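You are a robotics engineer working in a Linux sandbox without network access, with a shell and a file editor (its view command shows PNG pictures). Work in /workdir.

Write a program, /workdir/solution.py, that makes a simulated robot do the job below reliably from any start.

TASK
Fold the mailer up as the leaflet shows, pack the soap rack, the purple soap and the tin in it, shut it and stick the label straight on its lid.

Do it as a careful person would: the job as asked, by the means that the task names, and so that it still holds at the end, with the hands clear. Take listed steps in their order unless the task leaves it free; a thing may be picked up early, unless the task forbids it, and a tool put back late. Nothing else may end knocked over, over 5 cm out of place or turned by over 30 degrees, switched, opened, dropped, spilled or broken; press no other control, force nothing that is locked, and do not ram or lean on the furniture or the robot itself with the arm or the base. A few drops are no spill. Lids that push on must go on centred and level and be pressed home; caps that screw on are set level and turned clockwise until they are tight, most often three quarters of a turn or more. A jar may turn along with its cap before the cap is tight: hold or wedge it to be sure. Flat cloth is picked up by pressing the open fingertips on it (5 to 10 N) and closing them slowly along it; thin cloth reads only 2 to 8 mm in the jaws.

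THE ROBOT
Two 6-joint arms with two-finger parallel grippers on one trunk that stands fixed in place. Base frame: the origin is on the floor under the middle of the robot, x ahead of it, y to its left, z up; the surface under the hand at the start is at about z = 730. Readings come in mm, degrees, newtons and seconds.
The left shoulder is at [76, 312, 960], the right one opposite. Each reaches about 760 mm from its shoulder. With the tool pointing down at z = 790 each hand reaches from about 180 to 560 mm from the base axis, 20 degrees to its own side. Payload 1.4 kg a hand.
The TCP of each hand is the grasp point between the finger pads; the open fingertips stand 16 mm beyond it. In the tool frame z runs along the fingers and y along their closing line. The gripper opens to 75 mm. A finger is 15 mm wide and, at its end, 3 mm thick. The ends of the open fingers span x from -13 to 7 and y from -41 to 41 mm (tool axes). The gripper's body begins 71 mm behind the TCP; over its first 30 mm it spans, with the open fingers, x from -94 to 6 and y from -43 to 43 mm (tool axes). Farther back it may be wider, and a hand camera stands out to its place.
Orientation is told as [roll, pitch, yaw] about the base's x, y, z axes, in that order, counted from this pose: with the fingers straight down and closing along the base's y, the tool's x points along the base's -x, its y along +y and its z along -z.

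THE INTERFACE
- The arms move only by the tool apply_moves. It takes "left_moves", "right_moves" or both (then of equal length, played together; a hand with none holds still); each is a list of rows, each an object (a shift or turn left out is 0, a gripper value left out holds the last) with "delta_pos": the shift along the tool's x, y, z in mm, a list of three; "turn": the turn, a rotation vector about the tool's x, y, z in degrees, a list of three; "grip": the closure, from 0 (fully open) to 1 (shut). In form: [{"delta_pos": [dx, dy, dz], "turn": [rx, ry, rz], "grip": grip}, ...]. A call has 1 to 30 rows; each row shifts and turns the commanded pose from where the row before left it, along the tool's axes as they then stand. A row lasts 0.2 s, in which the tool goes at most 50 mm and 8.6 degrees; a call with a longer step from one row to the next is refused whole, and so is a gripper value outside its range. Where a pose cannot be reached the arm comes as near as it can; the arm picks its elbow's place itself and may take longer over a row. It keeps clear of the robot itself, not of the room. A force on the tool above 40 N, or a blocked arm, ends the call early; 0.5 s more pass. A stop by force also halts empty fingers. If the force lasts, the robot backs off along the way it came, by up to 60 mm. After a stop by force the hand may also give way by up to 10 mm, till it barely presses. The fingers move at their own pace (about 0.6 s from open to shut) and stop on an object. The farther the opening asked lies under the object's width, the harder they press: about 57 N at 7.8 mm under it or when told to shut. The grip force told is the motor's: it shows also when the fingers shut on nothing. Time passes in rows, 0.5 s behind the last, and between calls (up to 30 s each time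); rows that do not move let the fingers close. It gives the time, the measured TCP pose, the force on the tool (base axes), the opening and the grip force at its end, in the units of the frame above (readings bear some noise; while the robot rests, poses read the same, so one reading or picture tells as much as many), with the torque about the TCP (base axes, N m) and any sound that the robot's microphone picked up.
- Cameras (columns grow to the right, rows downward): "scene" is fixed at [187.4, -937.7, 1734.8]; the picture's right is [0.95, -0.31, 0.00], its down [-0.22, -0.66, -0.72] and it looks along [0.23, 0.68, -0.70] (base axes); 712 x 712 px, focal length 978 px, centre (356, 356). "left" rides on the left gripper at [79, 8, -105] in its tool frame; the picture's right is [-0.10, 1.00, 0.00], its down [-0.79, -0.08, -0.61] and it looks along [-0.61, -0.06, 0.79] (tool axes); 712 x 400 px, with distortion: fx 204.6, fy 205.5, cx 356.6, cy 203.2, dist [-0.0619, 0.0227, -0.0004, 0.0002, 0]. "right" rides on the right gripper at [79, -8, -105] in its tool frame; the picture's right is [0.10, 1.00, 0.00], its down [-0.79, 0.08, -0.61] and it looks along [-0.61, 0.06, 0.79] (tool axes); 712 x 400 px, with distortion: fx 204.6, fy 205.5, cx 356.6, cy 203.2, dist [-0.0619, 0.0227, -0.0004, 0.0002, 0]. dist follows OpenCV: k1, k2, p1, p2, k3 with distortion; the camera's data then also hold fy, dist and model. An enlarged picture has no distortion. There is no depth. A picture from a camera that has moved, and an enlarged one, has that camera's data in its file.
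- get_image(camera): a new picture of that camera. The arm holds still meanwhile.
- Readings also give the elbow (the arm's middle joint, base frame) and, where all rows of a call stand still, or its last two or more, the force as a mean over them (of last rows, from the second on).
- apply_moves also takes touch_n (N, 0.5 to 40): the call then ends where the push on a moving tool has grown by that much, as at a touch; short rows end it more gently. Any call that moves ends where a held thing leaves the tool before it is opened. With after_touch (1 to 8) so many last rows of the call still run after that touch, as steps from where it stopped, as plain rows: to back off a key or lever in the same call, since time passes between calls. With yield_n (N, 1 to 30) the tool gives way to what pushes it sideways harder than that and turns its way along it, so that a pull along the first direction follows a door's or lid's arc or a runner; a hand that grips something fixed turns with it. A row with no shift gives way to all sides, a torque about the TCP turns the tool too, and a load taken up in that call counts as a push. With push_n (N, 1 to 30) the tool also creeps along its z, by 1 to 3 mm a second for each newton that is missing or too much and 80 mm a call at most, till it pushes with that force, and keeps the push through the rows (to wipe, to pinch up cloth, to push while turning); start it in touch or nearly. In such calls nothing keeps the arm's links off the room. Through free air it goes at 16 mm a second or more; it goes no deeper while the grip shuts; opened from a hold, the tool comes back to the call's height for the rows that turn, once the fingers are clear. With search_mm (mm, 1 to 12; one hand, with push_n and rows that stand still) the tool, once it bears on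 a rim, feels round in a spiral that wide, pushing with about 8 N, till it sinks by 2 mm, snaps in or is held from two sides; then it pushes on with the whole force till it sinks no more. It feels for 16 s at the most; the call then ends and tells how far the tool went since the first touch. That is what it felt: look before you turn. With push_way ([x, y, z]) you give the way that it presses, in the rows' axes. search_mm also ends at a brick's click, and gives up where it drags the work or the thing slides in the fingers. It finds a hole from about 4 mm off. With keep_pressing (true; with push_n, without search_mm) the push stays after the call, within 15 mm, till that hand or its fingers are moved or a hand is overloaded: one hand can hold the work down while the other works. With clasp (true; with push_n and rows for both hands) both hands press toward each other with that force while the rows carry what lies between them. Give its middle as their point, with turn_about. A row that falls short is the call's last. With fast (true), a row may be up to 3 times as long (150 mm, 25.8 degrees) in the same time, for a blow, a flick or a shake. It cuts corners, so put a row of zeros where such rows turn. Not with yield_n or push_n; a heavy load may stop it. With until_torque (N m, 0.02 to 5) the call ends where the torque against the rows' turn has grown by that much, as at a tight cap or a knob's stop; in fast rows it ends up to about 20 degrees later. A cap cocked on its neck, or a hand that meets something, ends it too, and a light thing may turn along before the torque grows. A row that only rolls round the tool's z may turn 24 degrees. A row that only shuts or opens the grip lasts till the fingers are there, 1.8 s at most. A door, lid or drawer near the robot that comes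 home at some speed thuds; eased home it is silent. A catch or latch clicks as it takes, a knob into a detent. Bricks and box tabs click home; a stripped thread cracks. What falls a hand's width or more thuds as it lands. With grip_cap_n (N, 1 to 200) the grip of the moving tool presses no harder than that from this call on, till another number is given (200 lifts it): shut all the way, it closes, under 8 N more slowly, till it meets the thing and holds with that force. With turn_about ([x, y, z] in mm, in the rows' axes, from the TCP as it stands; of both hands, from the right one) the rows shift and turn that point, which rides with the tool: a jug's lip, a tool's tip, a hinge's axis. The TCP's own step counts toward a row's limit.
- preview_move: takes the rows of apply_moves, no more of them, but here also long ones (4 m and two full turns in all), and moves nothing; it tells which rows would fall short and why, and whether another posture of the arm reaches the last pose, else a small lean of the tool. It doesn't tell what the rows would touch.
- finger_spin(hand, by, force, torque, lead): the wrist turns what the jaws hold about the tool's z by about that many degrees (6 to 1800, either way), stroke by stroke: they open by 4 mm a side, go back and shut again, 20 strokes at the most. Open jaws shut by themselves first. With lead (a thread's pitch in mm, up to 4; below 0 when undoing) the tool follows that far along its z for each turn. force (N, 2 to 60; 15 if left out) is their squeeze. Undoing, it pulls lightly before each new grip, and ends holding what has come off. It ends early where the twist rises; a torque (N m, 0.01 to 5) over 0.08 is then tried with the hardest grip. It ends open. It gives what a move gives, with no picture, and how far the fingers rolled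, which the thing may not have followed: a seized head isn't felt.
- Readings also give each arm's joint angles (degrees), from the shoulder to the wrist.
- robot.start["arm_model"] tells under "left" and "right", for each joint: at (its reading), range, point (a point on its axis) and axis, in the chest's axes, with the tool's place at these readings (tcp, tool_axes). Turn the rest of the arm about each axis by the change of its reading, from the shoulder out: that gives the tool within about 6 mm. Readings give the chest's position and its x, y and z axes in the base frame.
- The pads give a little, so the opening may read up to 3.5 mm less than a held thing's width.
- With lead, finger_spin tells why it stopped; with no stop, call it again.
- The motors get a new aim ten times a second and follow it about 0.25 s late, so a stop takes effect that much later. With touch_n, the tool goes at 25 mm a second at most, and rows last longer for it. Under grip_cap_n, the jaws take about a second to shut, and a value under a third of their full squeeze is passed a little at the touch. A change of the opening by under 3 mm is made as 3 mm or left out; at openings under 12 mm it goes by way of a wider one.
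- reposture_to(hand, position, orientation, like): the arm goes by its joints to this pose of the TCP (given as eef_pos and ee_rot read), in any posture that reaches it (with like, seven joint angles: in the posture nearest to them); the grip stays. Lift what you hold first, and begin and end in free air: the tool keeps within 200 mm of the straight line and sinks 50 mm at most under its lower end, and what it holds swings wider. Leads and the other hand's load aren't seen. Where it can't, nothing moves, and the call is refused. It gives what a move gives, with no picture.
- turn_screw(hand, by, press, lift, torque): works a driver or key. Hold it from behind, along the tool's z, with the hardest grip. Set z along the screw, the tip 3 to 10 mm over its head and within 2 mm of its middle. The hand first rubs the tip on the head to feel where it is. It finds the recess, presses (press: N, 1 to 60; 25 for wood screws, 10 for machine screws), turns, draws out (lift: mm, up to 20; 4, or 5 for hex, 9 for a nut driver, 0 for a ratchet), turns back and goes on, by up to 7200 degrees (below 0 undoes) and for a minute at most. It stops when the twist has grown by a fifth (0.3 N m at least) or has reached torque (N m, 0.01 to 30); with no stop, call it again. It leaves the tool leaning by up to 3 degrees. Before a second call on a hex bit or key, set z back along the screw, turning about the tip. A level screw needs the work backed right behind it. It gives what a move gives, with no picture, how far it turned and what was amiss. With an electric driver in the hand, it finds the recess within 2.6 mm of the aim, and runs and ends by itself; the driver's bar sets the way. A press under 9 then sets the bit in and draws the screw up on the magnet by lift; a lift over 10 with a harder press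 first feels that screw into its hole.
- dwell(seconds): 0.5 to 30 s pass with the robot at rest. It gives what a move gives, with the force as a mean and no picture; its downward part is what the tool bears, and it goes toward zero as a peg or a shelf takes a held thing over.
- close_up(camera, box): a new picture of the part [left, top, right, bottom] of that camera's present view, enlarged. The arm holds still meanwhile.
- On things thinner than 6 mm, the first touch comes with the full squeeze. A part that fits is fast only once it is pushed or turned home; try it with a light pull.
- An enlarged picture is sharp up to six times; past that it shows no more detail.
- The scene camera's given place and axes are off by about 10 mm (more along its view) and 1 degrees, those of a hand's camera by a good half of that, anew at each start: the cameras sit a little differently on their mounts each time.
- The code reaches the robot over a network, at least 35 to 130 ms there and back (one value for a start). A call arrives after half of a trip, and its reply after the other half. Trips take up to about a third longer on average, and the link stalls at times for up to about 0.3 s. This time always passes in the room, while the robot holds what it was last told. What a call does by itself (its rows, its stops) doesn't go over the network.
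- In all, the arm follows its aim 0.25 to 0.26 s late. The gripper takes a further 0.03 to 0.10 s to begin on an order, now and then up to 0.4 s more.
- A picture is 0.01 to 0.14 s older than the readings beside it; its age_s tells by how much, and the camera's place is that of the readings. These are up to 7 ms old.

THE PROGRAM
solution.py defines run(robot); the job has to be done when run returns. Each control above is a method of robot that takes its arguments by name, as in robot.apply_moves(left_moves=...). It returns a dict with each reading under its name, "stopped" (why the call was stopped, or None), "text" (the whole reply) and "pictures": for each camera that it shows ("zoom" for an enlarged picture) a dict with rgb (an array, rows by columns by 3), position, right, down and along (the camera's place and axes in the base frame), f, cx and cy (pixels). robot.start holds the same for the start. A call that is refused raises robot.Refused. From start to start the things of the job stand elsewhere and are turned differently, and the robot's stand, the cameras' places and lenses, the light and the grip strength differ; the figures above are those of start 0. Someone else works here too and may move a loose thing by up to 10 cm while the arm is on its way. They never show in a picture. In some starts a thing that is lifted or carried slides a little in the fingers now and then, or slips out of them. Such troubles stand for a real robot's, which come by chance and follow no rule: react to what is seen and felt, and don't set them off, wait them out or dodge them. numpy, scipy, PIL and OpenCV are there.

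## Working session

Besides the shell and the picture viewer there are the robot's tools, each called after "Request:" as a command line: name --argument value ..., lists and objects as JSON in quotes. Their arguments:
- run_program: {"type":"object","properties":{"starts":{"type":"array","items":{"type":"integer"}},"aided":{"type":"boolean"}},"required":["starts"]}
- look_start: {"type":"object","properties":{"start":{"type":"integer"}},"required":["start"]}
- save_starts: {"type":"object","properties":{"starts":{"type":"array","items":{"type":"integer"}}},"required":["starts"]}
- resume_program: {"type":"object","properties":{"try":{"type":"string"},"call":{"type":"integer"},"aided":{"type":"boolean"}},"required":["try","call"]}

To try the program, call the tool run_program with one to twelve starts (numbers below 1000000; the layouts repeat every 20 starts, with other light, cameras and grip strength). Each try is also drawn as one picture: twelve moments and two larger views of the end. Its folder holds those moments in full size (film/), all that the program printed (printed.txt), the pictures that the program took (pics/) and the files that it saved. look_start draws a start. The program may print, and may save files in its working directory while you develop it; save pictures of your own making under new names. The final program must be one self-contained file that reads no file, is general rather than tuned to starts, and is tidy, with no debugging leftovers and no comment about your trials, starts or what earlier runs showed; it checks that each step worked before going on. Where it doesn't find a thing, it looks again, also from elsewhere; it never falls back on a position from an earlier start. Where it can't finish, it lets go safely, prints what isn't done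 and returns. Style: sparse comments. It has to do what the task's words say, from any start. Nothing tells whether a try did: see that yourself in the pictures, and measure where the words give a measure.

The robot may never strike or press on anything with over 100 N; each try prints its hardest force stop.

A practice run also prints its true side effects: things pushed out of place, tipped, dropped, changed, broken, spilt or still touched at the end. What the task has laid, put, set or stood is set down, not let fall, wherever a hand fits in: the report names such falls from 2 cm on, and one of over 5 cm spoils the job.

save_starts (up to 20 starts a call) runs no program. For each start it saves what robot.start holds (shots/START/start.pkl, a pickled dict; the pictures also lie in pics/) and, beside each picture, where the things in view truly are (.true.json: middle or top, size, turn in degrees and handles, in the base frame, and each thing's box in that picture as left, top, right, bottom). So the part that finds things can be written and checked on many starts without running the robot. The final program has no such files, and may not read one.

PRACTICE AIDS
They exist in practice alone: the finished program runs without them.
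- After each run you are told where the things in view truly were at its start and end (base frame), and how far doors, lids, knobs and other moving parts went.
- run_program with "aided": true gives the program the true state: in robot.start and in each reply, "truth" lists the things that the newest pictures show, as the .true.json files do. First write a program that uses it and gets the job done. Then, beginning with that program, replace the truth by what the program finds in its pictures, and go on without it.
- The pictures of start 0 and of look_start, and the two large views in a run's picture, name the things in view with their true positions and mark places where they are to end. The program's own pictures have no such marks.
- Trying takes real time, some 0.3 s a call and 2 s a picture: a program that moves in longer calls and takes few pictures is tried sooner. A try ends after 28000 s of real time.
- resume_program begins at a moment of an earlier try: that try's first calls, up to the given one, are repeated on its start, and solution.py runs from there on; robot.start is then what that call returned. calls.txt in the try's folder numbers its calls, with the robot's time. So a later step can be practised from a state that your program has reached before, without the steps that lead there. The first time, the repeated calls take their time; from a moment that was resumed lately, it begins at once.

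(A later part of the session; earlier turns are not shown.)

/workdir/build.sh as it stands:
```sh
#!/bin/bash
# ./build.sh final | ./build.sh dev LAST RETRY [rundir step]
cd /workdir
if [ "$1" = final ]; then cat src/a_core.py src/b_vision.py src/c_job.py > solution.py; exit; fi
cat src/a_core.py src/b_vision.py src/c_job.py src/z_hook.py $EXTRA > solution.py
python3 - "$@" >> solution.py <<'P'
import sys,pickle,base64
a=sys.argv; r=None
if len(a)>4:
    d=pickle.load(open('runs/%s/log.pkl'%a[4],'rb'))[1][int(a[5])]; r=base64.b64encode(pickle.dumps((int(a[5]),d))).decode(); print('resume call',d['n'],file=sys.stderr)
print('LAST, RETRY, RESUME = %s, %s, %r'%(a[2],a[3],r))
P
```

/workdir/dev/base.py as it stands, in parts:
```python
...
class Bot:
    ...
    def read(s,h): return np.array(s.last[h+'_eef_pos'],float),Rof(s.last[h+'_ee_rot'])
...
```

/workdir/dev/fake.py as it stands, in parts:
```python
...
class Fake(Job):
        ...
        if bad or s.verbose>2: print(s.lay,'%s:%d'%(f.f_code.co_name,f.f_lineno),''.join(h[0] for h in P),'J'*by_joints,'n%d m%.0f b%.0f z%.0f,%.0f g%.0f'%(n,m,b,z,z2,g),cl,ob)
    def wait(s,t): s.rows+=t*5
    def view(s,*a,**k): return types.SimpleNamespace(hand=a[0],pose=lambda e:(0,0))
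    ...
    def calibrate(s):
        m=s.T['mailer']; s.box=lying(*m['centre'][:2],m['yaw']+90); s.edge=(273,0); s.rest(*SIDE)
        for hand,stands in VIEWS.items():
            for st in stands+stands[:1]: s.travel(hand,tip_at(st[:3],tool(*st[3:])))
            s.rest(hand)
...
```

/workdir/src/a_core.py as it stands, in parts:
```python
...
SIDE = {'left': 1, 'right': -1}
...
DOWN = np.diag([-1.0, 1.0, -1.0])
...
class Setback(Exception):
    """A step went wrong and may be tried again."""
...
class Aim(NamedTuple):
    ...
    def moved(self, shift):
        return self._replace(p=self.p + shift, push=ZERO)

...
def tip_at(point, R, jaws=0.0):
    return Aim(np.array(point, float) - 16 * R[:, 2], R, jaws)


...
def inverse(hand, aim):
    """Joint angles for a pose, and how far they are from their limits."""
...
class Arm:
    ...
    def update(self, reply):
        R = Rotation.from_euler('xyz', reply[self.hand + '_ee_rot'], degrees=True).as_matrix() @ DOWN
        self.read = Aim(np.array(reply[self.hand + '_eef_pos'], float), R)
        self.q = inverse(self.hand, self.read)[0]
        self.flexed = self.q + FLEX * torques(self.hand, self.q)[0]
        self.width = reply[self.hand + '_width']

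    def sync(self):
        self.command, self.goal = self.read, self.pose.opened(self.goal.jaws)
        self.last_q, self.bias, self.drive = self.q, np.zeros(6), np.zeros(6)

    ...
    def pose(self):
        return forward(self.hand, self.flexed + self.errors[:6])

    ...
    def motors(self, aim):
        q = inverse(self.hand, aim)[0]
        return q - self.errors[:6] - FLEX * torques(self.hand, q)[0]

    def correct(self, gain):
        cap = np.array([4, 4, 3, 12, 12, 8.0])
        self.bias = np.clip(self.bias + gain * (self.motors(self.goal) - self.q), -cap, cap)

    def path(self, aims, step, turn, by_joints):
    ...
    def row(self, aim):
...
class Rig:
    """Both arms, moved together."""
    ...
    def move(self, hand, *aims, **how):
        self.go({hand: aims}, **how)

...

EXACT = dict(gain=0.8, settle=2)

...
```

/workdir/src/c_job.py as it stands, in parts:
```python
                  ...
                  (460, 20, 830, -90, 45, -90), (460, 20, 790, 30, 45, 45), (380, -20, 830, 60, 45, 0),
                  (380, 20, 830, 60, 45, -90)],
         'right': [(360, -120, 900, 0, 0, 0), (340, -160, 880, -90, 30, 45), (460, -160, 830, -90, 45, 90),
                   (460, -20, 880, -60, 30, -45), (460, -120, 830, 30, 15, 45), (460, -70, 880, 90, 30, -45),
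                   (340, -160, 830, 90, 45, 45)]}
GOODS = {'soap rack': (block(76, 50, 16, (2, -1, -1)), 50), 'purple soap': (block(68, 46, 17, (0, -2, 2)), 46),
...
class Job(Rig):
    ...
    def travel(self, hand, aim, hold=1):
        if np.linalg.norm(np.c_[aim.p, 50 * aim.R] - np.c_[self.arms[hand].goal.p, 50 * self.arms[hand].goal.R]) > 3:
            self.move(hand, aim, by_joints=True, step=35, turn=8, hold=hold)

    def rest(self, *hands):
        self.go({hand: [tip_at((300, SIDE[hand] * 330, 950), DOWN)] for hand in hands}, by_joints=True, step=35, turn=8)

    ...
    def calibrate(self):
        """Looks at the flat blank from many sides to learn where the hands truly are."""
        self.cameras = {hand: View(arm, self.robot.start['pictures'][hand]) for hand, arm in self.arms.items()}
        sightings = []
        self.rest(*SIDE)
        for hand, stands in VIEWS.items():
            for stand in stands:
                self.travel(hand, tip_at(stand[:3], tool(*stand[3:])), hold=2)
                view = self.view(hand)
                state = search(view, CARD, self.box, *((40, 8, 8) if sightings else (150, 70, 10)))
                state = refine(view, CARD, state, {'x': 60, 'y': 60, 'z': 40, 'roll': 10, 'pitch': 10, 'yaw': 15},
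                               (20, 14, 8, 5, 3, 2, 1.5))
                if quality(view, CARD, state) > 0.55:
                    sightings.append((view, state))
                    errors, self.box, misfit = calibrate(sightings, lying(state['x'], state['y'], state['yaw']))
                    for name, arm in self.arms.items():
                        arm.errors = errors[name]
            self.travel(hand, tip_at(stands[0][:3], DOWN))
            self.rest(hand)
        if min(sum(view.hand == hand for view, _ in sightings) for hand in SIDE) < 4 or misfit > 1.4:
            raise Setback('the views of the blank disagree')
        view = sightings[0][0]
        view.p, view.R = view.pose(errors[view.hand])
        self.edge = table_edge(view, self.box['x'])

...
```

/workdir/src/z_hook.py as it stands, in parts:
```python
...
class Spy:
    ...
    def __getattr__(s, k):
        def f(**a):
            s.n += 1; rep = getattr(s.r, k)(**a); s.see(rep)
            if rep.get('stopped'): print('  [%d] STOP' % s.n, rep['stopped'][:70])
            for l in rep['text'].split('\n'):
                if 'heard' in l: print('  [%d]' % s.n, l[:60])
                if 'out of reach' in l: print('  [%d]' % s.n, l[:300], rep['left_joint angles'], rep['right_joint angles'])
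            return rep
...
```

Request:
resume_program --try "065_start1" --call 173

```text
start 1: the program crashed; ended at 297 s after 11 calls; force stops 0; side effects: sp box front is still touched; picture: runs/067_start1/film.png
truly, at the start (base frame, mm): mailer middle [452.0, -55.0, 731.0], turned -89.0 degrees; soap rack middle [564.0, 272.0, 750.0], turned -83.0 degrees; mailer inside top [456.0, -55.0, 733.0], turned -89.0 degrees; purple soap middle [397.0, 243.0, 750.0], turned -76.0 degrees; tin middle [480.0, 258.0, 750.0], turned -90.0 degrees; label middle [453.0, -390.0, 806.0], turned -90.0 degrees; mailer right front ear middle [375.0, -157.0, 731.0], turned to -0.0 degrees (shut 90.0, open 0.0); mailer front wall middle [372.0, -57.0, 731.0], turned to -0.0 degrees (shut 90.0, open 0.0); mailer right outer wall middle [454.0, -173.0, 731.0], turned to -0.0 degrees (shut 90.0, open 0.0); mailer right wall top middle [455.0, -211.0, 731.0], turned to -0.0 degrees (shut 90.0, open 0.0); mailer left front ear middle [371.0, 43.0, 731.0], turned to -0.0 degrees (shut 90.0, open 0.0); mailer right inner wall middle [456.0, -248.0, 731.0], turned to -0.0 degrees (shut 90.0, open 0.0); mailer right back ear middle [532.0, -154.0, 731.0], turned to 0.0 degrees (shut 90.0, open 0.0); mailer back wall middle [532.0, -54.0, 731.0], turned to -0.0 degrees (shut 90.0, open 0.0); mailer left outer wall middle [449.0, 63.0, 731.0], turned to -0.0 degrees (shut 90.0, open 0.0); mailer left wall top middle [449.0, 100.0, 731.0], turned to 0.0 degrees (shut 90.0, open 0.0)
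truly, at the end (base frame, mm): mailer middle [378.0, -84.0, 732.0], turned -76.0 degrees; soap rack middle [564.0, 272.0, 750.0], turned -83.0 degrees; mailer inside top [382.0, -83.0, 733.0], turned -76.0 degrees; purple soap middle [397.0, 243.0, 750.0], turned -76.0 degrees; tin middle [480.0, 258.0, 750.0], turned -90.0 degrees; label middle [453.0, -390.0, 806.0], turned -90.0 degrees; mailer left lid wing middle [415.0, 25.0, 840.0], turned to -1.4 degrees (shut 90.0, open 0.0); mailer front wall middle [333.0, -95.0, 766.0], turned to 89.1 degrees (shut 90.0, open 0.0); mailer right front ear middle [356.0, -192.0, 764.0], turned to -1.1 degrees (shut 90.0, open 0.0); mailer left wall top middle [358.0, -6.0, 801.0], turned to 88.3 degrees (shut 90.0, open 0.0); mailer left back ear middle [384.0, 0.0, 765.0], turned to 89.4 degrees (shut 90.0, open 0.0); mailer right outer wall middle [405.0, -199.0, 732.0], turned to 0.6 degrees (shut 90.0, open 0.0); mailer back wall middle [422.0, -73.0, 767.0], turned to 90.1 degrees (shut 90.0, open 0.0); mailer lid middle [438.0, -69.0, 842.0], turned to -22.9 degrees (shut 90.0, open 0.0); mailer left outer wall middle [358.0, -3.0, 766.0], turned to 89.6 degrees (shut 90.0, open 0.0); mailer right back ear middle [446.0, -170.0, 765.0], turned to -1.2 degrees (shut 90.0, open 0.0)
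truly, parts that move: mailer right front ear turns from 90 (shut) to 0 (open) degrees: -0 at the start, -1.1 to -0 on the way, -1.1 at the end; mailer front wall turns from 90 (shut) to 0 (open) degrees: -0 at the start, -0 to 89.2 on the way, 89.1 at the end; mailer right outer wall turns from 90 (shut) to 0 (open) degrees: -0 at the start, -0 to 0.6 on the way, 0.6 at the end; mailer right wall top turns from 90 (shut) to 0 (open) degrees: -0 at the start, -0 to 1.2 on the way, 1.2 at the end; mailer left front ear turns from 90 (shut) to 0 (open) degrees: -0 at the start, -0 to 89.4 on the way, 89.4 at the end; mailer right inner wall turns from 90 (shut) to 0 (open) degrees: -0 at the start, -0 to -0 on the way, -0 at the end; mailer right back ear turns from 90 (shut) to 0 (open) degrees: 0 at the start, -1.2 to 0 on the way, -1.2 at the end; mailer back wall turns from 90 (shut) to 0 (open) degrees: -0 at the start, -0 to 91.1 on the way, 90.1 at the end
3.3 118.  -16.9  29.1 -17.3] bias [ 0.5  0.3  1.2 -0.6 -0.3  0.4]
  [181] left hand out of reach, approached as far as the arm can: row 1 (row 1: the arm can't take that pose from this posture; short by 0.0 mm and 3.0 degrees) [18.5, 33.3, 0.0, 117.9, -16.9, 28.9, -17.2] [5.4, 34.6, 0.0, 121.8, 28.9, 54.6, 78.9]
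181 cmd [ 18.8  35.1 117.5 -16.1  30.1 -16.4] q [ 18.5  33.2 118.  -16.9  29.  -17.2] bias [ 0.5  0.3  1.2 -0.6 -0.3  0.4]
clock: 294.6
left_eef_pos: [418.8, 33.5, 849.1]
left_ee_rot: [-47.7, -59.8, -35.0]
left_ft_force: [0.4, -0.7, 1.0]
left_mean force: [0.76, 0.07, 0.2]
left_torque: [0.0, 0.04, -0.02]
left_width: 49.9
left_gripper_force: 0.1
left_joint angles: [18.5, 33.3, 0.0, 117.9, -16.9, 28.9, -17.2]
left_elbow: [216.1, 248.1, 1180.9]
left hand out of reach, approached as far as the arm can: row 1 (row 1: the arm can't take that po
every row is in reach
clock: 295.6
left_eef_pos: [418.8, 33.5, 849.0]
left_ee_rot: [-47.7, -59.8, -35.0]
left_ft_force: [1 [ 18.5  33.2 118.  -16.9  29.  -17.2]
clock: 296.6
left_eef_pos: [418.8, 33.5, 849.0]
left_ee_rot: [-47.7, -59.8, -35.0]
left_ft_force: [1 [ 18.5  33.2 118.  -16.9  29.  -17.2]
  !! Setback out of reach
Traceback (most recent call last):
  File "solution.py", line 1294, in g
    try: f()
         ~^^
  File "solution.py", line 1001, in lock_back
    self.move('left', wing(88).opened(50), hold=3, gain=0)
    ~~~~~~~~~^^^^^^^^^^^^^^^^^^^^^^^^^^^^^^^^^^^^^^^^^^^^^
  File "solution.py", line 234, in move
    self.go({hand: aims}, **how)
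    ~~~~~~~^^^^^^^^^^^^^^^^^^^^^
  File "solution.py", line 255, in go
    raise Setback(why)
<run_path>.Setback: out of reach

During handling of the above exception, another exception occurred:

Traceback (most recent call last):
  File "solution.py", line 1305, in run
    for p in J.plan()[first:]: p[1]()
                               ~~~~^^
  File "solution.py", line 1298, in g
    print('%d [%d] %.0fs %s:' % (i, J.robot.n, J.robot.clock, name[-22:]), *['%.0f,%.0f,%.0f t%.0f' % (t['x'], t['y'], t['yaw'], t['tilt'])] * ('x' in t), *['%s%.0f' % (ab(k), v) for k, v in t.items() if k in MAILER and abs(v) > 4 and abs(v - 90) > 3])
                                                                                                       ~^^^^^
KeyError: 'x'
```

```bash
cd /workdir && head -30 runs/067_start1/printed.txt | cut -c1-250; grep -rh "out of reach" runs/*/printed.txt | cut -c1-260 | sort | uniq -c | sort -rn | head -20;  grep -rh "STOP\|stopped" runs/*/printed.txt | cut -c1-260 | sed 's/[0-9.]\+/N/g' | sort | uniq -c | sort -rn | head
```

```text
174 cmd [  3.4  60.   66.4  60.6  12.5 -45.6] q [  3.4  58.8  67.3  60.7  14.1 -44.1] bias [0. 0. 0. 0. 0. 0.]
175 cmd [12.8 54.5 86.2 10.  15.5 -8.2] q [12.5 56.3 84.8 12.4 14.7 -9.9] bias [0. 0. 0. 0. 0. 0.]
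176 cmd [12.8 54.5 86.9  8.8 15.8 -7.5] q [12.6 56.3 85.2 10.9 15.  -8.9] bias [ 0.  -0.1  0.7 -1.2  0.3  0.7]
177 cmd [ 19.3  31.1 121.2 -20.5  31.9 -18.4] q [ 18.4  32.  119.4 -19.2  31.8 -17.9] bias [ 0.  -0.1  1.  -1.2  0.3  0.6]
178 cmd [ 20.8  30.4 123.7 -20.7  29.6 -19. ] q [ 19.4  30.7 122.1 -20.9  30.9 -19.4] bias [ 0.5  0.3  1.2 -0.6 -0.3  0.4]
179 cmd [ 21.2  32.6 124.  -17.6  28.3 -17.1] q [ 19.5  30.8 122.2 -20.9  30.6 -18.9] bias [ 0.5  0.3  1.2 -0.6 -0.3  0.4]
180 cmd [ 18.8  35.1 117.5 -16.1  30.1 -16.4] q [ 18.6  33.3 118.  -16.9  29.1 -17.3] bias [ 0.5  0.3  1.2 -0.6 -0.3  0.4]
  [181] left hand out of reach, approached as far as the arm can: row 1 (row 1: the arm can't take that pose from this posture; short by 0.0 mm and 3.0 degrees) [18.5, 33.3, 0.0, 117.9, -16.9, 28.9, -17.2] [5.4, 34.6, 0.0, 121.8, 28.9, 54.6, 78.9]
181 cmd [ 18.8  35.1 117.5 -16.1  30.1 -16.4] q [ 18.5  33.2 118.  -16.9  29.  -17.2] bias [ 0.5  0.3  1.2 -0.6 -0.3  0.4]
clock: 294.6
left_eef_pos: [418.8, 33.5, 849.1]
left_ee_rot: [-47.7, -59.8, -35.0]
left_ft_force: [0.4, -0.7, 1.0]
left_mean force: [0.76, 0.07, 0.2]
left_torque: [0.0, 0.04, -0.02]
left_width: 49.9
left_gripper_force: 0.1
left_joint angles: [18.5, 33.3, 0.0, 117.9, -16.9, 28.9, -17.2]
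left_elbow: [216.1, 248.1, 1180.9]
left hand out of reach, approached as far as the arm can: row 1 (row 1: the arm can't take that po
every row is in reach
clock: 295.6
left_eef_pos: [418.8, 33.5, 849.0]
left_ee_rot: [-47.7, -59.8, -35.0]
left_ft_force: [1 [ 18.5  33.2 118.  -16.9  29.  -17.2]
clock: 296.6
left_eef_pos: [418.8, 33.5, 849.0]
left_ee_rot: [-47.7, -59.8, -35.0]
left_ft_force: [1 [ 18.5  33.2 118.  -16.9  29.  -17.2]
  !! Setback out of reach
      3   !! Setback out of reach
      2 END out of reach
      1 right hand out of reach, approached 
      1 left hand out of reach, approached as far as the arm can: row 1 (row 1: the arm can't take that po
      1 <run_path>.Setback: out of reach
      1   [181] left hand out of reach, approached as far as the arm can: row 1 (row 1: the arm can't take that pose from this posture; short by 0.0 mm and 3.0 degrees) [18.5, 33.3, 0.0, 117.9, -16.9, 28.9, -17.2] [5.4, 34.6, 0.0, 121.8, 28.9, 54.6, 78.9]
      1   [181] left hand out of reach, approached as far as the arm can: row 1 (row 1: the arm can't take that pose from this posture; short by 0.0 mm and 3.0 degrees) [18.4, 33.4, 0.0, 117.7, -16.6, 28.6, -17.5] [5.3, 34.6, 0.0, 121.9, 28.8, 54.5, 79.0]
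      6 STOP stopped in row N (right hand): the held thing left the tool; the commanded pose is now the measured one
      4 STOP stopped in row N (left hand): the held thing left the tool; 
      3 STOP stopped in row N (left hand): the arm was blocked (arm near 
      2 dict_keys(['stopped', 'text', 'clock', 'left_eef_pos', 'left_ee_rot', 'left_ft_force', 'left_torque', 'left_width', 'left_gripper_force', 'left_joint angles', 'left_elbow', 'right_eef_pos', 'right_ee_rot', 'right_ft_force', 'right_torque', 'right_width', 'righ
      2 STOP stopped in row N (right hand): the held thing left the tool;
      1 {'stopped': None, 'text': 'right hand would fall short: row N (row N: joint N at its end (N is at the shoulder); short by N mm and N degrees; no clear posture reaches the last pose from here)', 'right hand would fall short': 'row N (row N: joint N at its
      1 dict_keys(['stopped', 'text', 'taken', 'truth', 'pictures'])
      1 ['stopped', 'text', 'clock', 'chest position', 'chest axes', 'truth', 'pictures']
      1 STOP stopped in row N (right hand): the force on the tool passed 
      1 STOP stopped in row N (right hand): the arm was blocked (forearm on something outside); the commanded pose is now the measured one
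```

```bash
cd /workdir && cat > /tmp/x.py <<'P'

_g = Rig.note
def note(self, reply):
    r = _g(self, reply); a = self.arms['left']
    print(self.robot.n, 'cmd', inverse('left', a.command)[0], 'q-aim', a.q - a.motors(a.goal), 'dp', a.pose.p - a.goal.p)
    if r == 'out of reach':
        print(reply['text'][400:900]); return None
    return r
Rig.note = note
_l = Job.lock_back
def lock_back(self):
    _l(self)
    a = self.arms['left']
    def wiggle():
        g = a.goal
        for d in ([20, 20, 20], [-20, -20, -20]):
            self.move('left', g.moved(d), g, hold=2)
    wiggle()
    t = self.robot.clock
    rep = self.robot.reposture_to(hand='left', position=a.command.p.tolist(), orientation=Rotation.from_matrix(a.command.R @ DOWN).as_euler('xyz', degrees=True).tolist(), like=np.insert(a.q, 2, 0).tolist())
    print('reposture', self.robot.clock - t, rep['text'][-200:]); self.note(rep)
    wiggle()
Job.lock_back = lock_back
P
sed -i "s/\*\['%.0f,%.0f,%.0f t%.0f' % (t\['x'\], t\['y'\], t\['yaw'\], t\['tilt'\])\] \* ('x' in t)/'%.0f,%.0f,%.0f t%.0f' % (t['x'], t['y'], t['yaw'], t['tilt']) if 'x' in t else ''/" src/z_hook.py
EXTRA=/tmp/x.py ./build.sh dev 11 0 065_start1 10
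```

```text
resume call 173
```

Request:
resume_program --try "065_start1" --call 173

```text
start 1: the program ran to its end; ended at 309 s after 16 calls; force stops 0; side effects: sp box front is still touched; picture: runs/068_start1/film.png
truly, at the start (base frame, mm): mailer middle [452.0, -55.0, 731.0], turned -89.0 degrees; soap rack middle [564.0, 272.0, 750.0], turned -83.0 degrees; mailer inside top [456.0, -55.0, 733.0], turned -89.0 degrees; purple soap middle [397.0, 243.0, 750.0], turned -76.0 degrees; tin middle [480.0, 258.0, 750.0], turned -90.0 degrees; label middle [453.0, -390.0, 806.0], turned -90.0 degrees; mailer right front ear middle [375.0, -157.0, 731.0], turned to -0.0 degrees (shut 90.0, open 0.0); mailer front wall middle [372.0, -57.0, 731.0], turned to -0.0 degrees (shut 90.0, open 0.0); mailer right outer wall middle [454.0, -173.0, 731.0], turned to -0.0 degrees (shut 90.0, open 0.0); mailer right wall top middle [455.0, -211.0, 731.0], turned to -0.0 degrees (shut 90.0, open 0.0); mailer left front ear middle [371.0, 43.0, 731.0], turned to -0.0 degrees (shut 90.0, open 0.0); mailer right inner wall middle [456.0, -248.0, 731.0], turned to -0.0 degrees (shut 90.0, open 0.0); mailer right back ear middle [532.0, -154.0, 731.0], turned to 0.0 degrees (shut 90.0, open 0.0); mailer back wall middle [532.0, -54.0, 731.0], turned to -0.0 degrees (shut 90.0, open 0.0); mailer left outer wall middle [449.0, 63.0, 731.0], turned to -0.0 degrees (shut 90.0, open 0.0); mailer left wall top middle [449.0, 100.0, 731.0], turned to 0.0 degrees (shut 90.0, open 0.0)
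truly, at the end (base frame, mm): mailer middle [377.0, -84.0, 732.0], turned -76.0 degrees; soap rack middle [564.0, 272.0, 750.0], turned -83.0 degrees; mailer inside top [381.0, -83.0, 733.0], turned -76.0 degrees; purple soap middle [397.0, 243.0, 750.0], turned -76.0 degrees; tin middle [480.0, 258.0, 750.0], turned -90.0 degrees; label middle [453.0, -390.0, 806.0], turned -90.0 degrees; mailer front wall middle [332.0, -95.0, 766.0], turned to 88.9 degrees (shut 90.0, open 0.0); mailer right front ear middle [356.0, -192.0, 764.0], turned to -1.1 degrees (shut 90.0, open 0.0); mailer right outer wall middle [406.0, -198.0, 732.0], turned to 0.6 degrees (shut 90.0, open 0.0); mailer back wall middle [421.0, -73.0, 767.0], turned to 90.2 degrees (shut 90.0, open 0.0); mailer right back ear middle [445.0, -170.0, 765.0], turned to -1.2 degrees (shut 90.0, open 0.0); mailer right lid wing middle [459.0, -163.0, 841.0], turned to 0.0 degrees (shut 90.0, open 0.0); mailer lid middle [437.0, -69.0, 842.0], turned to -22.8 degrees (shut 90.0, open 0.0); mailer right wall top middle [415.0, -235.0, 733.0], turned to 1.2 degrees (shut 90.0, open 0.0); mailer left front ear middle [332.0, -12.0, 765.0], turned to 89.4 degrees (shut 90.0, open 0.0); mailer left inner wall middle [359.0, -10.0, 768.0], turned to 91.1 degrees (shut 90.0, open 0.0)
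truly, parts that move: mailer right front ear turns from 90 (shut) to 0 (open) degrees: -0 at the start, -1.1 to -0 on the way, -1.1 at the end; mailer front wall turns from 90 (shut) to 0 (open) degrees: -0 at the start, -0 to 88.9 on the way, 88.9 at the end; mailer right outer wall turns from 90 (shut) to 0 (open) degrees: -0 at the start, -0 to 0.6 on the way, 0.6 at the end; mailer right wall top turns from 90 (shut) to 0 (open) degrees: -0 at the start, -0 to 1.2 on the way, 1.2 at the end; mailer left front ear turns from 90 (shut) to 0 (open) degrees: -0 at the start, -0 to 89.4 on the way, 89.4 at the end; mailer right inner wall turns from 90 (shut) to 0 (open) degrees: -0 at the start, -0 to -0 on the way, -0 at the end; mailer right back ear turns from 90 (shut) to 0 (open) degrees: 0 at the start, -1.2 to 0 on the way, -1.2 at the end; mailer back wall turns from 90 (shut) to 0 (open) degrees: -0 at the start, -0 to 91.1 on the way, 90.2 at the end
]
175 cmd [12.8 54.5 86.2 10.  15.5 -8.2] q-aim [-0.   0.2 -0.9  1.5 -0.6 -1.1] dp [ 0.5 -0.   1.9]
176 cmd [12.8 54.3 86.9  8.8 16.  -7.4] q-aim [-0.  -0.3  0.3 -1.2  0.3  1.3] dp [ 1.7 -0.1  1.2]
177 cmd [ 19.4  31.2 120.6 -19.5  31.8 -19.2] q-aim [-0.6 -0.3 -0.8 -0.   0.7 -0.3] dp [9.5 3.3 4.4]
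178 cmd [ 20.9  30.4 123.6 -20.3  29.6 -19.3] q-aim [-0.2 -0.8  0.9 -0.9 -1.1 -0.4] dp [-2.   0.7  5.2]
179 cmd [ 21.3  32.6 123.9 -17.3  28.3 -17.4] q-aim [-0.1 -0.8  1.  -1.  -1.3  0.1] dp [-4.4 -0.4  4.6]
180 cmd [ 18.9  35.1 117.4 -15.7  30.1 -16.8] q-aim [ 0.  -0.5  0.3 -0.2 -1.  -0. ] dp [-2.6 -1.1  3.8]
  [181] left hand out of reach, approached as far as the arm can: row 1 (row 1: the arm can't take that pose from this posture; short by 0.0 mm and 3.0 degrees) [18.5, 33.2, 0.0, 117.9, -16.9, 28.8, -17.6] [5.3, 34.4, 0.0, 122.2, 28.4, 54.6, 79.1]
181 cmd [ 18.9  35.1 117.4 -15.7  30.1 -16.8] q-aim [-0.  -0.5  0.4 -0.5 -1.   0.1] dp [-2.  -0.7  4.3]
rm can't take that pose from this posture; short by 0.0 mm and 3.0 degrees)
right_eef_pos: [343.6, -141.3, 793.9]
right_ee_rot: [1.6, 35.7, -74.8]
right_ft_force: [-0.1, -0.3, 13.9]
right_mean force: [0.0, -0.35, 13.13]
right_torque: [-0.33, -0.08, -0.2]
right_width: 2.6
right_gripper_force: 54.5
right_joint angles: [5.3, 34.4, 0.0, 122.2, 28.4, 54.6, 79.1]
right_elbow: [227.9, -284.0, 1178.0]
left joints allow a turn about the tool's z of: [100.0, -140.0]
chest position: [-0.2, 0.0, 960.0]
ches
182 cmd [ 10.2  21.4 113.3  10.9  23.8 -32.2] q-aim [-0.3 -0.8  2.  -3.1 -1.5 -1.8] dp [-1.   0.6  1.9]
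183 cmd [ 52.2  25.2  75.   70.1 110.8  63.7] q-aim [ 0.8 -2.6  8.  -6.   1.2 -0.4] dp [ -7.    5.3 -18.4]
  [184] q0.79 BW88/? L-18/?
185 cmd [ 52.2  25.2  76.9  68.2 110.8  63.7] q-aim [ 0.9 -4.5  7.4 -6.2  1.3 -0.3] dp [-5.1  2.7 -2.9]
186 cmd [ 51.7  22.8  75.   70.1 109.3  62.2] q-aim [ 0.8 -5.2  8.  -5.7  1.  -0.3] dp [-7.9  6.5 -1.3]
reposture 0.7999999999999545  angles: [5.3, 34.4, 0.0, 122.2, 28.5, 54.5, 78.7]
right_elbow: [227.9, -284.0, 1178.0]
chest position: [-0.2, 0.1, 960.0]
chest axes: [[1.0, 0.0, 0.0001], [0.0, 1.0, -0.0001], [-0.0001, 0.0001, 1.0]]
187 cmd [ 51.7  22.8  75.   70.1 109.3  62.2] q-aim [ 0.1 -2.6 -0.4 -0.9  0.1 -0.4] dp [ 2.2 -3.5 20. ]
188 cmd [ 52.2  25.2  76.9  68.2 110.8  63.7] q-aim [ 0.1  0.3 -0.4 -0.   0.2  0.1] dp [ 1.2 -1.7 -0.1]
189 cmd [ 51.7  22.8  75.   70.1 109.3  62.2] q-aim [-0.1 -0.2 -0.   0.2 -0.1 -0.1] dp [-0.3  1.2  1.4]
10 [189] 309s locking the back wall: 
END last
```

```bash
cd /workdir && head -40 runs/068_start1/printed.txt | cut -c1-400
```

```text
174 cmd [  3.4  60.   66.4  60.6  12.5 -45.6] q-aim [-0.2  0.1 -0.5 -0.9  0.7  0.7] dp [ 4.3  2.3 -1. ]
175 cmd [12.8 54.5 86.2 10.  15.5 -8.2] q-aim [-0.   0.2 -0.9  1.5 -0.6 -1.1] dp [ 0.5 -0.   1.9]
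176 cmd [12.8 54.3 86.9  8.8 16.  -7.4] q-aim [-0.  -0.3  0.3 -1.2  0.3  1.3] dp [ 1.7 -0.1  1.2]
177 cmd [ 19.4  31.2 120.6 -19.5  31.8 -19.2] q-aim [-0.6 -0.3 -0.8 -0.   0.7 -0.3] dp [9.5 3.3 4.4]
178 cmd [ 20.9  30.4 123.6 -20.3  29.6 -19.3] q-aim [-0.2 -0.8  0.9 -0.9 -1.1 -0.4] dp [-2.   0.7  5.2]
179 cmd [ 21.3  32.6 123.9 -17.3  28.3 -17.4] q-aim [-0.1 -0.8  1.  -1.  -1.3  0.1] dp [-4.4 -0.4  4.6]
180 cmd [ 18.9  35.1 117.4 -15.7  30.1 -16.8] q-aim [ 0.  -0.5  0.3 -0.2 -1.  -0. ] dp [-2.6 -1.1  3.8]
  [181] left hand out of reach, approached as far as the arm can: row 1 (row 1: the arm can't take that pose from this posture; short by 0.0 mm and 3.0 degrees) [18.5, 33.2, 0.0, 117.9, -16.9, 28.8, -17.6] [5.3, 34.4, 0.0, 122.2, 28.4, 54.6, 79.1]
181 cmd [ 18.9  35.1 117.4 -15.7  30.1 -16.8] q-aim [-0.  -0.5  0.4 -0.5 -1.   0.1] dp [-2.  -0.7  4.3]
rm can't take that pose from this posture; short by 0.0 mm and 3.0 degrees)
right_eef_pos: [343.6, -141.3, 793.9]
right_ee_rot: [1.6, 35.7, -74.8]
right_ft_force: [-0.1, -0.3, 13.9]
right_mean force: [0.0, -0.35, 13.13]
right_torque: [-0.33, -0.08, -0.2]
right_width: 2.6
right_gripper_force: 54.5
right_joint angles: [5.3, 34.4, 0.0, 122.2, 28.4, 54.6, 79.1]
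right_elbow: [227.9, -284.0, 1178.0]
left joints allow a turn about the tool's z of: [100.0, -140.0]
chest position: [-0.2, 0.0, 960.0]
ches
182 cmd [ 10.2  21.4 113.3  10.9  23.8 -32.2] q-aim [-0.3 -0.8  2.  -3.1 -1.5 -1.8] dp [-1.   0.6  1.9]
183 cmd [ 52.2  25.2  75.   70.1 110.8  63.7] q-aim [ 0.8 -2.6  8.  -6.   1.2 -0.4] dp [ -7.    5.3 -18.4]
  [184] q0.79 BW88/? L-18/?
185 cmd [ 52.2  25.2  76.9  68.2 110.8  63.7] q-aim [ 0.9 -4.5  7.4 -6.2  1.3 -0.3] dp [-5.1  2.7 -2.9]
186 cmd [ 51.7  22.8  75.   70.1 109.3  62.2] q-aim [ 0.8 -5.2  8.  -5.7  1.  -0.3] dp [-7.9  6.5 -1.3]
reposture 0.7999999999999545  angles: [5.3, 34.4, 0.0, 122.2, 28.5, 54.5, 78.7]
right_elbow: [227.9, -284.0, 1178.0]
chest position: [-0.2, 0.1, 960.0]
chest axes: [[1.0, 0.0, 0.0001], [0.0, 1.0, -0.0001], [-0.0001, 0.0001, 1.0]]
187 cmd [ 51.7  22.8  75.   70.1 109.3  62.2] q-aim [ 0.1 -2.6 -0.4 -0.9  0.1 -0.4] dp [ 2.2 -3.5 20. ]
188 cmd [ 52.2  25.2  76.9  68.2 110.8  63.7] q-aim [ 0.1  0.3 -0.4 -0.   0.2  0.1] dp [ 1.2 -1.7 -0.1]
189 cmd [ 51.7  22.8  75.   70.1 109.3  62.2] q-aim [-0.1 -0.2 -0.   0.2 -0.1 -0.1] dp [-0.3  1.2  1.4]
10 [189] 309s locking the back wall: 
END last
```

```bash
cd /workdir && python3 - <<'P'
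p='src/a_core.py'; s=open(p).read()
old=s[s.index("    def note(self, reply):"):s.index("EXACT = dict")]
new='''    def note(self, reply):
        for arm in self.arms.values():
            arm.update(reply)
        self.clicks += 'click' in reply['text']
        return reply

    def wait(self, seconds):
        self.note(self.robot.dwell(seconds=seconds))

    def anchor(self, arm, pose):
        """Rows are relative; this sets the commanded pose outright."""
        angles = Rotation.from_matrix(pose.R @ DOWN).as_euler('xyz', degrees=True)
        self.note(self.robot.reposture_to(hand=arm.hand, position=pose.p.tolist(), orientation=angles.tolist(),
                                          like=np.insert(arm.q, 2, 0).tolist()))
        arm.command = pose

    def play(self, part, options):
        """One call. Tells why it ended early, if it did."""
        rows = {hand + '_moves': [self.arms[hand].row(aim) for aim in aims] for hand, aims in part.items()}
        reply = self.note(self.robot.apply_moves(**rows, **options))
        if reply['stopped']:
            for arm in self.arms.values():
                arm.command = arm.read
        elif 'out of reach' in reply['text']:
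            for hand in part:
                self.anchor(self.arms[hand], self.arms[hand].read)
            return 'the pose is out of reach'
        return reply['stopped']

    def move(self, hand, *aims, **how):
        self.go({hand: aims}, **how)

    def go(self, ways, step=25, turn=6, hold=1, gain=None, settle=0, chunk=30, by_joints=False, **options):
        """Play the aims. With a gain, what each call of `chunk` rows misses is made up in the next."""
        paths = {hand: self.arms[hand].path(aims, step, turn, by_joints) for hand, aims in ways.items()}
        arms = [self.arms[hand] for hand in ways]
        if gain is None:
            for arm in arms:
                arm.bias = np.zeros(6)
        n = max(map(len, paths.values())) + hold
        paths = {hand: path + path[-1:] * (n - len(path)) for hand, path in paths.items()}
        i = stops = 0
        while i < n + settle:
            part = {hand: path[i:i + chunk] or path[-1:] for hand, path in paths.items()}
            why = self.play(part, options)
            if why:
                stops += 1
                if stops > 3 or not ('held' in why or 'reach' in why):
                    for arm in self.arms.values():
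                        arm.sync()
                    raise Setback(why)
                if i < n:
                    i += int(np.argmin(sum(np.linalg.norm([aim.p for aim in aims] - self.arms[hand].pose.p, axis=1)
                                           for hand, aims in part.items())))
                for hand, arm in self.arms.items():
                    paths.setdefault(hand, [arm.goal] * n)
                continue
            i = min(i + chunk, n) if i < n else i + 1
            if gain is None:
                continue
            if i >= n and all(arm.miss < 1.5 for arm in arms):
                break
            for arm in arms:
                arm.correct(gain)

    def swing(self, aims, hold=1):
        """Through free air, by the joints."""
        self.go({hand: [aim] for hand, aim in aims.items()}, by_joints=True, step=35, turn=8, hold=hold)
        for hand in aims:
            arm = self.arms[hand]
            if np.abs(arm.q - arm.motors(arm.goal)).max() > 2.5:
                self.anchor(arm, arm.command)


'''
s=s.replace(old,new); open(p,'w').write(s)
p='src/c_job.py'; s=open(p).read()
s=s.replace("self.move(hand, aim, by_joints=True, step=35, turn=8, hold=hold)","self.swing({hand: aim}, hold)")
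s=s.replace("self.go({hand: [tip_at((300, SIDE[hand] * 330, 950), DOWN)] for hand in hands}, by_joints=True, step=35, turn=8)","self.swing({hand: tip_at((300, SIDE[hand] * 330, 950), DOWN) for hand in hands})")
s=s.replace("""(380, 20, 830, 60, 45, -90)],""","""(380, 20, 830, 60, 45, -90), (370, 20, 955, 0, 22, 0)],""")
s=s.replace("""(340, -160, 830, 90, 45, 45)]}""","""(340, -160, 830, 90, 45, 45), (370, -160, 955, 0, 22, 0)]}""")
s=s.replace("""            self.travel(hand, tip_at(stands[0][:3], DOWN))
""","")
open(p,'w').write(s)
p='src/z_hook.py'; s=open(p).read()
s=s.replace("""print('  [%d]' % s.n, l[:300], rep['left_joint angles'], rep['right_joint angles'])""","""print('  [%d]' % s.n, l[:25], l[-110:])
            if k == 'reposture_to': print('  [%d] anchor' % s.n, a['hand'])""")
open(p,'w').write(s)
P
sed -i 's/in (.move.,.travel.,.rest.)/in ("move","travel","rest","swing")/; s/for st in stands+stands\[:1\]/for st in stands/' dev/fake.py
sed -i 's/    def wait(s,t)/    def anchor(s,*a): pass\n    def wait(s,t)/' dev/fake.py
python3 dev/fake.py 1 'range(40)' 1 | tail -20; ./build.sh dev 99 0 065_start1 10
```

```text
1 pack:480 l  n1 m68 b249 z12,83 g520 {} {'BOARD': 0}
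1 pack:486 l  n4 m61 b249 z27,98 g518 {} {'BOARD': 0}
1 pack:478 l  n2 m42 b84 z34,105 g475 {} {'BOARD': 6}
1 pack:479 l  n3 m41 b84 z12,83 g478 {} {'BOARD': 0}
1 pack:480 l  n1 m41 b84 z12,83 g480 {} {'BOARD': 0}
1 pack:486 l  n4 m42 b84 z27,98 g474 {} {'BOARD': 0}
1 pack:478 l  n2 m62 b165 z34,105 g500 {} {'BOARD': 6}
1 pack:479 l  n3 m61 b165 z12,83 g501 {} {'BOARD': 0}
1 pack:480 l  n1 m61 b165 z12,83 g502 {} {'BOARD': 0}
1 pack:486 l  n4 m62 b165 z27,98 g500 {} {'BOARD': 0}
1 look:126 l J n13 m28 b150 z125,176 g328 {'L': 11, 'TF': 10} {}
1 take_label:547 r J n13 m10 b85 z95,152 g534 {} {'FEED': 19}
1 take_label:548 r  n2 m9 b50 z61,112 g534 {} {'FEED': 0}
1 take_label:549 r  n4 m11 b53 z61,112 g534 {} {'FEED': 0}
1 take_label:550 r  n1 m15 b63 z74,112 g534 {} {'FEED': 0}
1 take_label:551 r  n17 m15 b67 z78,116 g534 {} {'FEED': 2}
1 stick_label:578 r  n13 m26 b32 z77,120 g11 {} {}
1 stick_label:580 r  n5 m29 b36 z103,142 g21 {} {}
1 look:126 l J n10 m23 b176 z88,172 g290 {'L': 15} {}
1 time 682.6resume call 173
```

Request:
resume_program --try "065_start1" --call 173 --aided true

```text
start 1: the program ran to its end; ended at 654 s after 248 calls; force stops 0; side effects: none; picture: runs/069_start1/film.png
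truly, at the start (base frame, mm): mailer middle [452.0, -55.0, 731.0], turned -89.0 degrees; soap rack middle [564.0, 272.0, 750.0], turned -83.0 degrees; mailer inside top [456.0, -55.0, 733.0], turned -89.0 degrees; purple soap middle [397.0, 243.0, 750.0], turned -76.0 degrees; tin middle [480.0, 258.0, 750.0], turned -90.0 degrees; label middle [453.0, -390.0, 806.0], turned -90.0 degrees; mailer right front ear middle [375.0, -157.0, 731.0], turned to -0.0 degrees (shut 90.0, open 0.0); mailer front wall middle [372.0, -57.0, 731.0], turned to -0.0 degrees (shut 90.0, open 0.0); mailer right outer wall middle [454.0, -173.0, 731.0], turned to -0.0 degrees (shut 90.0, open 0.0); mailer right wall top middle [455.0, -211.0, 731.0], turned to -0.0 degrees (shut 90.0, open 0.0); mailer left front ear middle [371.0, 43.0, 731.0], turned to -0.0 degrees (shut 90.0, open 0.0); mailer right inner wall middle [456.0, -248.0, 731.0], turned to -0.0 degrees (shut 90.0, open 0.0); mailer right back ear middle [532.0, -154.0, 731.0], turned to 0.0 degrees (shut 90.0, open 0.0); mailer back wall middle [532.0, -54.0, 731.0], turned to -0.0 degrees (shut 90.0, open 0.0); mailer left outer wall middle [449.0, 63.0, 731.0], turned to -0.0 degrees (shut 90.0, open 0.0); mailer left wall top middle [449.0, 100.0, 731.0], turned to 0.0 degrees (shut 90.0, open 0.0)
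truly, at the end (base frame, mm): mailer middle [395.0, 36.0, 731.0], turned -105.0 degrees; soap rack middle [402.0, 39.0, 741.0], turned -15.0 degrees; mailer inside top [399.0, 35.0, 733.0], turned -105.0 degrees; purple soap middle [403.0, 37.0, 757.0], turned -15.0 degrees; tin middle [480.0, 258.0, 750.0], turned -90.0 degrees; label middle [453.0, -390.0, 806.0], turned -90.0 degrees; mailer left lid wing middle [462.0, 92.0, 850.0], turned to 93.2 degrees (shut 90.0, open 0.0); mailer left wall top middle [415.0, 114.0, 800.0], turned to 94.4 degrees (shut 90.0, open 0.0); mailer tuck flap middle [467.0, 17.0, 893.0], turned to 81.8 degrees (shut 90.0, open 0.0); mailer left outer wall middle [416.0, 117.0, 766.0], turned to 89.6 degrees (shut 90.0, open 0.0); mailer left back ear middle [440.0, 107.0, 764.0], turned to 89.4 degrees (shut 90.0, open 0.0); order board middle [480.0, 258.0, 736.0], turned -80.0 degrees; mailer left inner wall middle [414.0, 110.0, 766.0], turned to 85.0 degrees (shut 90.0, open 0.0); mailer lid middle [464.0, 18.0, 836.0], turned to -35.3 degrees (shut 90.0, open 0.0); mailer back wall middle [439.0, 25.0, 766.0], turned to 89.6 degrees (shut 90.0, open 0.0); mailer front wall middle [351.0, 48.0, 766.0], turned to 89.3 degrees (shut 90.0, open 0.0)
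truly, parts that move: mailer right front ear turns from 90 (shut) to 0 (open) degrees: -0 at the start, -1.1 to 142.7 on the way, 89.4 at the end; mailer front wall turns from 90 (shut) to 0 (open) degrees: -0 at the start, -0 to 91.1 on the way, 89.3 at the end; mailer right outer wall turns from 90 (shut) to 0 (open) degrees: -0 at the start, -0 to 90.3 on the way, 89.6 at the end; mailer right wall top turns from 90 (shut) to 0 (open) degrees: -0 at the start, -0 to 99.4 on the way, 94.7 at the end; mailer left front ear turns from 90 (shut) to 0 (open) degrees: -0 at the start, -0 to 89.4 on the way, 89.4 at the end; mailer right inner wall turns from 90 (shut) to 0 (open) degrees: -0 at the start, -0 to 100.1 on the way, 84.7 at the end; mailer right back ear turns from 90 (shut) to 0 (open) degrees: 0 at the start, -1.2 to 148.3 on the way, 89.4 at the end; mailer back wall turns from 90 (shut) to 0 (open) degrees: -0 at the start, -0 to 91.1 on the way, 89.6 at the end
  [181] left hand out of reach, a as the arm can: row 1 (row 1: the arm can't take that pose from this posture; short by 0.0 mm and 3.0 degrees)
  [182] anchor left
  [186] q0.76 d+3,+2,-0.1 BW89/90 L-20/-23
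10 [186] 303s locking the back wall: 378,-84,14 t0 L-23
11 [194] 317s changing hands: 378,-84,13 t0 L-23
  [200] q0.76 d+0,+1,+0.7
12 [200] 328s moving the mailer left: 391,38,-1 t0 L-22
  swept right front ear 149 79.4
  [220] q0.77 d+0,+2,+0.9 RFE81/79
13 [220] 353s the right front ear: 392,39,0 t0 RFE79 L-22
  swept right back ear 149 82.6
  [240] q0.79 d-0,+2,+0.9 RBE86/?
14 [240] 378s the right back ear: 392,39,0 t0 RFE79 L-22
  [256] STOP stopped in row 5 (right hand): the held thing left the tool; the comma
  [256] heard: click
15 [262] 412s the right wall: 394,32,-1 t0 RT80 RI99
  [270] q0.71 d-0,+2,+0.8 BW89/89
16 [270] 425s velling the right wall: 394,33,-1 t0 L-22 RI85
  [276] q0.75 d+0,+4,+0.9
17 [276] 433s turning the mailer: 386,40,-22 t0 L-22 RI85
  [293] q0.76 d-0,+4,+0.6 L-36/? TF83/?
18 [293] 463s the tuck flap: 388,41,-21 t0 RT95 RI85
  swept right wing 163 91.6
  [311] q0.80 d-1,+3,+0.8 L-35/? RW92/?
19 [311] 490s the right wing: 388,41,-21 t0 RT95 RI85
  [317] STOP stopped in row 8 (left hand): the held thing left the tool; the comman
20 [319] 506s changing hands again: 387,50,-19 t2 RT95 LT94 RI85
  [325] q0.78 d+3,+3,+0.6
21 [325] 517s urning the mailer back: 381,7,10 t1 RT95 LI85 RI85
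  swept left wing 154 85.1
  [341] q0.80 d+1,+4,+0.0 L-35/? LW86/?
  swept left wing 161 93.3
  [354] q0.79 d+2,+4,-0.2 L-36/? LW95/?
22 [354] 566s the left wing: 382,7,10 t1 RT95 LI85 RI85
  [361] q0.83 d+1,+5,+0.6
23 [361] 576s tting the mailer ready: 389,37,-15 t1 RT95 LI85 RI85
24 [365] 585s letting the mailer go: 390,39,-15 t0 LI85 LT94 LW93 L-35 TF82
  found [560.1 277.7 741.6 -83.2] ([564.0, 272.0, 750.0], 7.0)
  [392] q0.90 d+1,+6,+0.8
25 [392] 619s packing the soap rack: 395,36,-15 t0 LI85 LT94 LW93 L-35 TF82
  found [393.8 247.9 741.4 -75.9] ([397.0, 243.0, 750.0], 14.0)
  [415] q0.90 d+1,+6,+0.8
26 [415] 651s acking the purple soap: 395,36,-15 t0 LI85 LT94 LW93 L-35 TF82
  found None ([480.0, 258.0, 750.0], 0.0)
  !! Unfinished the tin cannot be found
27 [421] 654s packing the tin: 395,36,-15 t0 LI85 LT94 LW93 L-35 TF82
END the tin cannot be found
```

```bash
cd /workdir && cat dev/lv.py; cat dev/v1.py | head -40; ls runs/069_start1/pics | tail -8; ls runs/069_start1/film; python3 dev/lv.py 069_start1 | tail -12
```

```text
"""python3 dev/lv.py RUN n1 n2 ... : draw logged fits"""
exec(open('/workdir/dev/v1.py').read().split("if __name__")[0]); exec(open('/workdir/src/c_job.py').read())
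import glob
def load(run):
    L,S=pickle.load(open('/workdir/runs/%s/log.pkl'%run,'rb'))
    fs=sorted([x for x in glob.glob('/workdir/runs/%s/pics/*.png'%run) if '/000_' not in x],key=lambda x:int(x.split('/')[-1].split('_')[0]))
    assert len(fs)>=len(L),(len(fs),len(L))
    for e,f in zip(L,fs[len(fs)-len(L):]): e['file']=f
    return L,S
def getview(run,e):
    f=[e['file']]
    v=View.__new__(View); v.__dict__.update(e['view']); v.rgb=cv2.imread(f[0])[...,::-1]; v.log=np.log(cv2.GaussianBlur(v.rgb.astype('f4'),(0,0),.8)+8); return v
if __name__=='__main__':
    L,S=load(sys.argv[1]); ims=[]; import os; os.path.exists('/workdir/v/m.png') and os.remove('/workdir/v/m.png')
    if len(sys.argv)==2: print([(e['n'],e['by']) for e in L]); print(S[max(S)]['job']['edge'],{h:a['errors'] for h,a in S[max(S)]['arms'].items()})
    for n in map(int,sys.argv[2:]):
        e=[e for e in L if e['n']==n][0]; v=getview(sys.argv[1],e); ims.append(draw(v,CARD,e['out'][0] if 'out' in e else e['box'],v.rgb))
    if ims: sheet(ims)
import pickle,time,sys
exec(open('/workdir/src/a_core.py').read()); exec(open('/workdir/src/b_vision.py').read())
np.set_printoptions(suppress=True,linewidth=200,precision=2)
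def draw(view,thing,state,rgb,reach=1):
    o=Outline(view,thing,state); im=np.ascontiguousarray(rgb[...,::-1]); s=o.edges(reach)[1]
    for u,k,f in zip(view.pixels(o.points),s,o.free): cv2.circle(im,tuple((u*8).round().astype(int).tolist()),9,((0,255,0) if f else (255,255,0)) if k>.3 else (0,0,255),-1,cv2.LINE_AA,3)
    return im
def sheet(ims,n=2,name='m'):
    ims=[cv2.resize(i,(712,400)) if i.shape[:2]!=(400,712) else i for i in ims]; ims+=[ims[0]*0]*(-len(ims)%n)
    cv2.imwrite('/workdir/v/%s.png'%name,np.vstack([np.hstack(ims[i:i+n]) for i in range(0,len(ims),n)]))
if __name__=='__main__':
  P=np.load('/workdir/dev/poses.npy')
  for s in (1,12,19):
    L=pickle.load(open('/workdir/runs/004_start%d/e2.pkl'%s,'rb'))[1:]; sight=[]; ims=[]
    true=dict(x=P[s,0],y=P[s,1],yaw=np.degrees(P[s,2]),z=TABLE)
    for r in L:
        h=list(r['pictures'])[0]; arm=Arm(h,r['state']); v=View(arm,r['pictures'][h]); t=time.process_time()
        st=search(v,CARD,true,40,8,8); t1=time.process_time()
        st=refine(v,CARD,st,dict(x=60,y=60,z=40,roll=10,pitch=10,yaw=15),(20,14,8,5,3,2,1.5)); f,e=support(v,CARD,st)
        print(h[0],'%.2f/%d'%(f/e,e),end=' ')
        if f/e>.5: sight.append((v,st))
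        ims.append(draw(v,CARD,st,r['pictures'][h]['rgb']))
    print('t',t1-t,time.process_time()-t1); t=time.process_time()
    E,b,rms=calibrate(sight,true); print(E,'\n',{k:round(b[k]-true[k],2) for k in b},rms,time.process_time()-t)
    if s==1: sheet(ims[:6])
467_left.json
467_left.png
468_zoom.json
468_zoom.png
470_left.json
470_left.png
471_zoom.json
471_zoom.png
00_279s.png
01_295s.png
02_328s.png
03_347s.png
04_386s.png
05_408s.png
06_454s.png
07_478s.png
08_530s.png
09_560s.png
10_624s.png
11_654s.png
[(186, 'look'), (200, 'look'), (220, 'look'), (240, 'look'), (270, 'look'), (276, 'look'), (293, 'look'), (311, 'look'), (325, 'look'), (341, 'look'), (354, 'look'), (361, 'look'), (367, 'find'), (368, 'find'), (370, 'find'), (371, 'find'), (373, 'confirm'), (381, 'confirm'), (392, 'look'), (394, 'find'), (395, 'find'), (397, 'confirm'), (406, 'confirm'), (415, 'look'), (417, 'find'), (418, 'find'), (420, 'find'), (421, 'find')]
(np.float64(283.6449807617676), np.float64(0.5)) {'left': array([-0.47, -0.27, -0.37,  0.2 , -0.04,  0.42, -2.35,  5.66,  2.33,  0.15,  0.36, -0.14]), 'right': array([ 0.86, -0.89,  0.09, -0.96,  1.69,  1.01, -3.24, -2.01,  4.  , -0.26,  0.42,  0.11])}
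```

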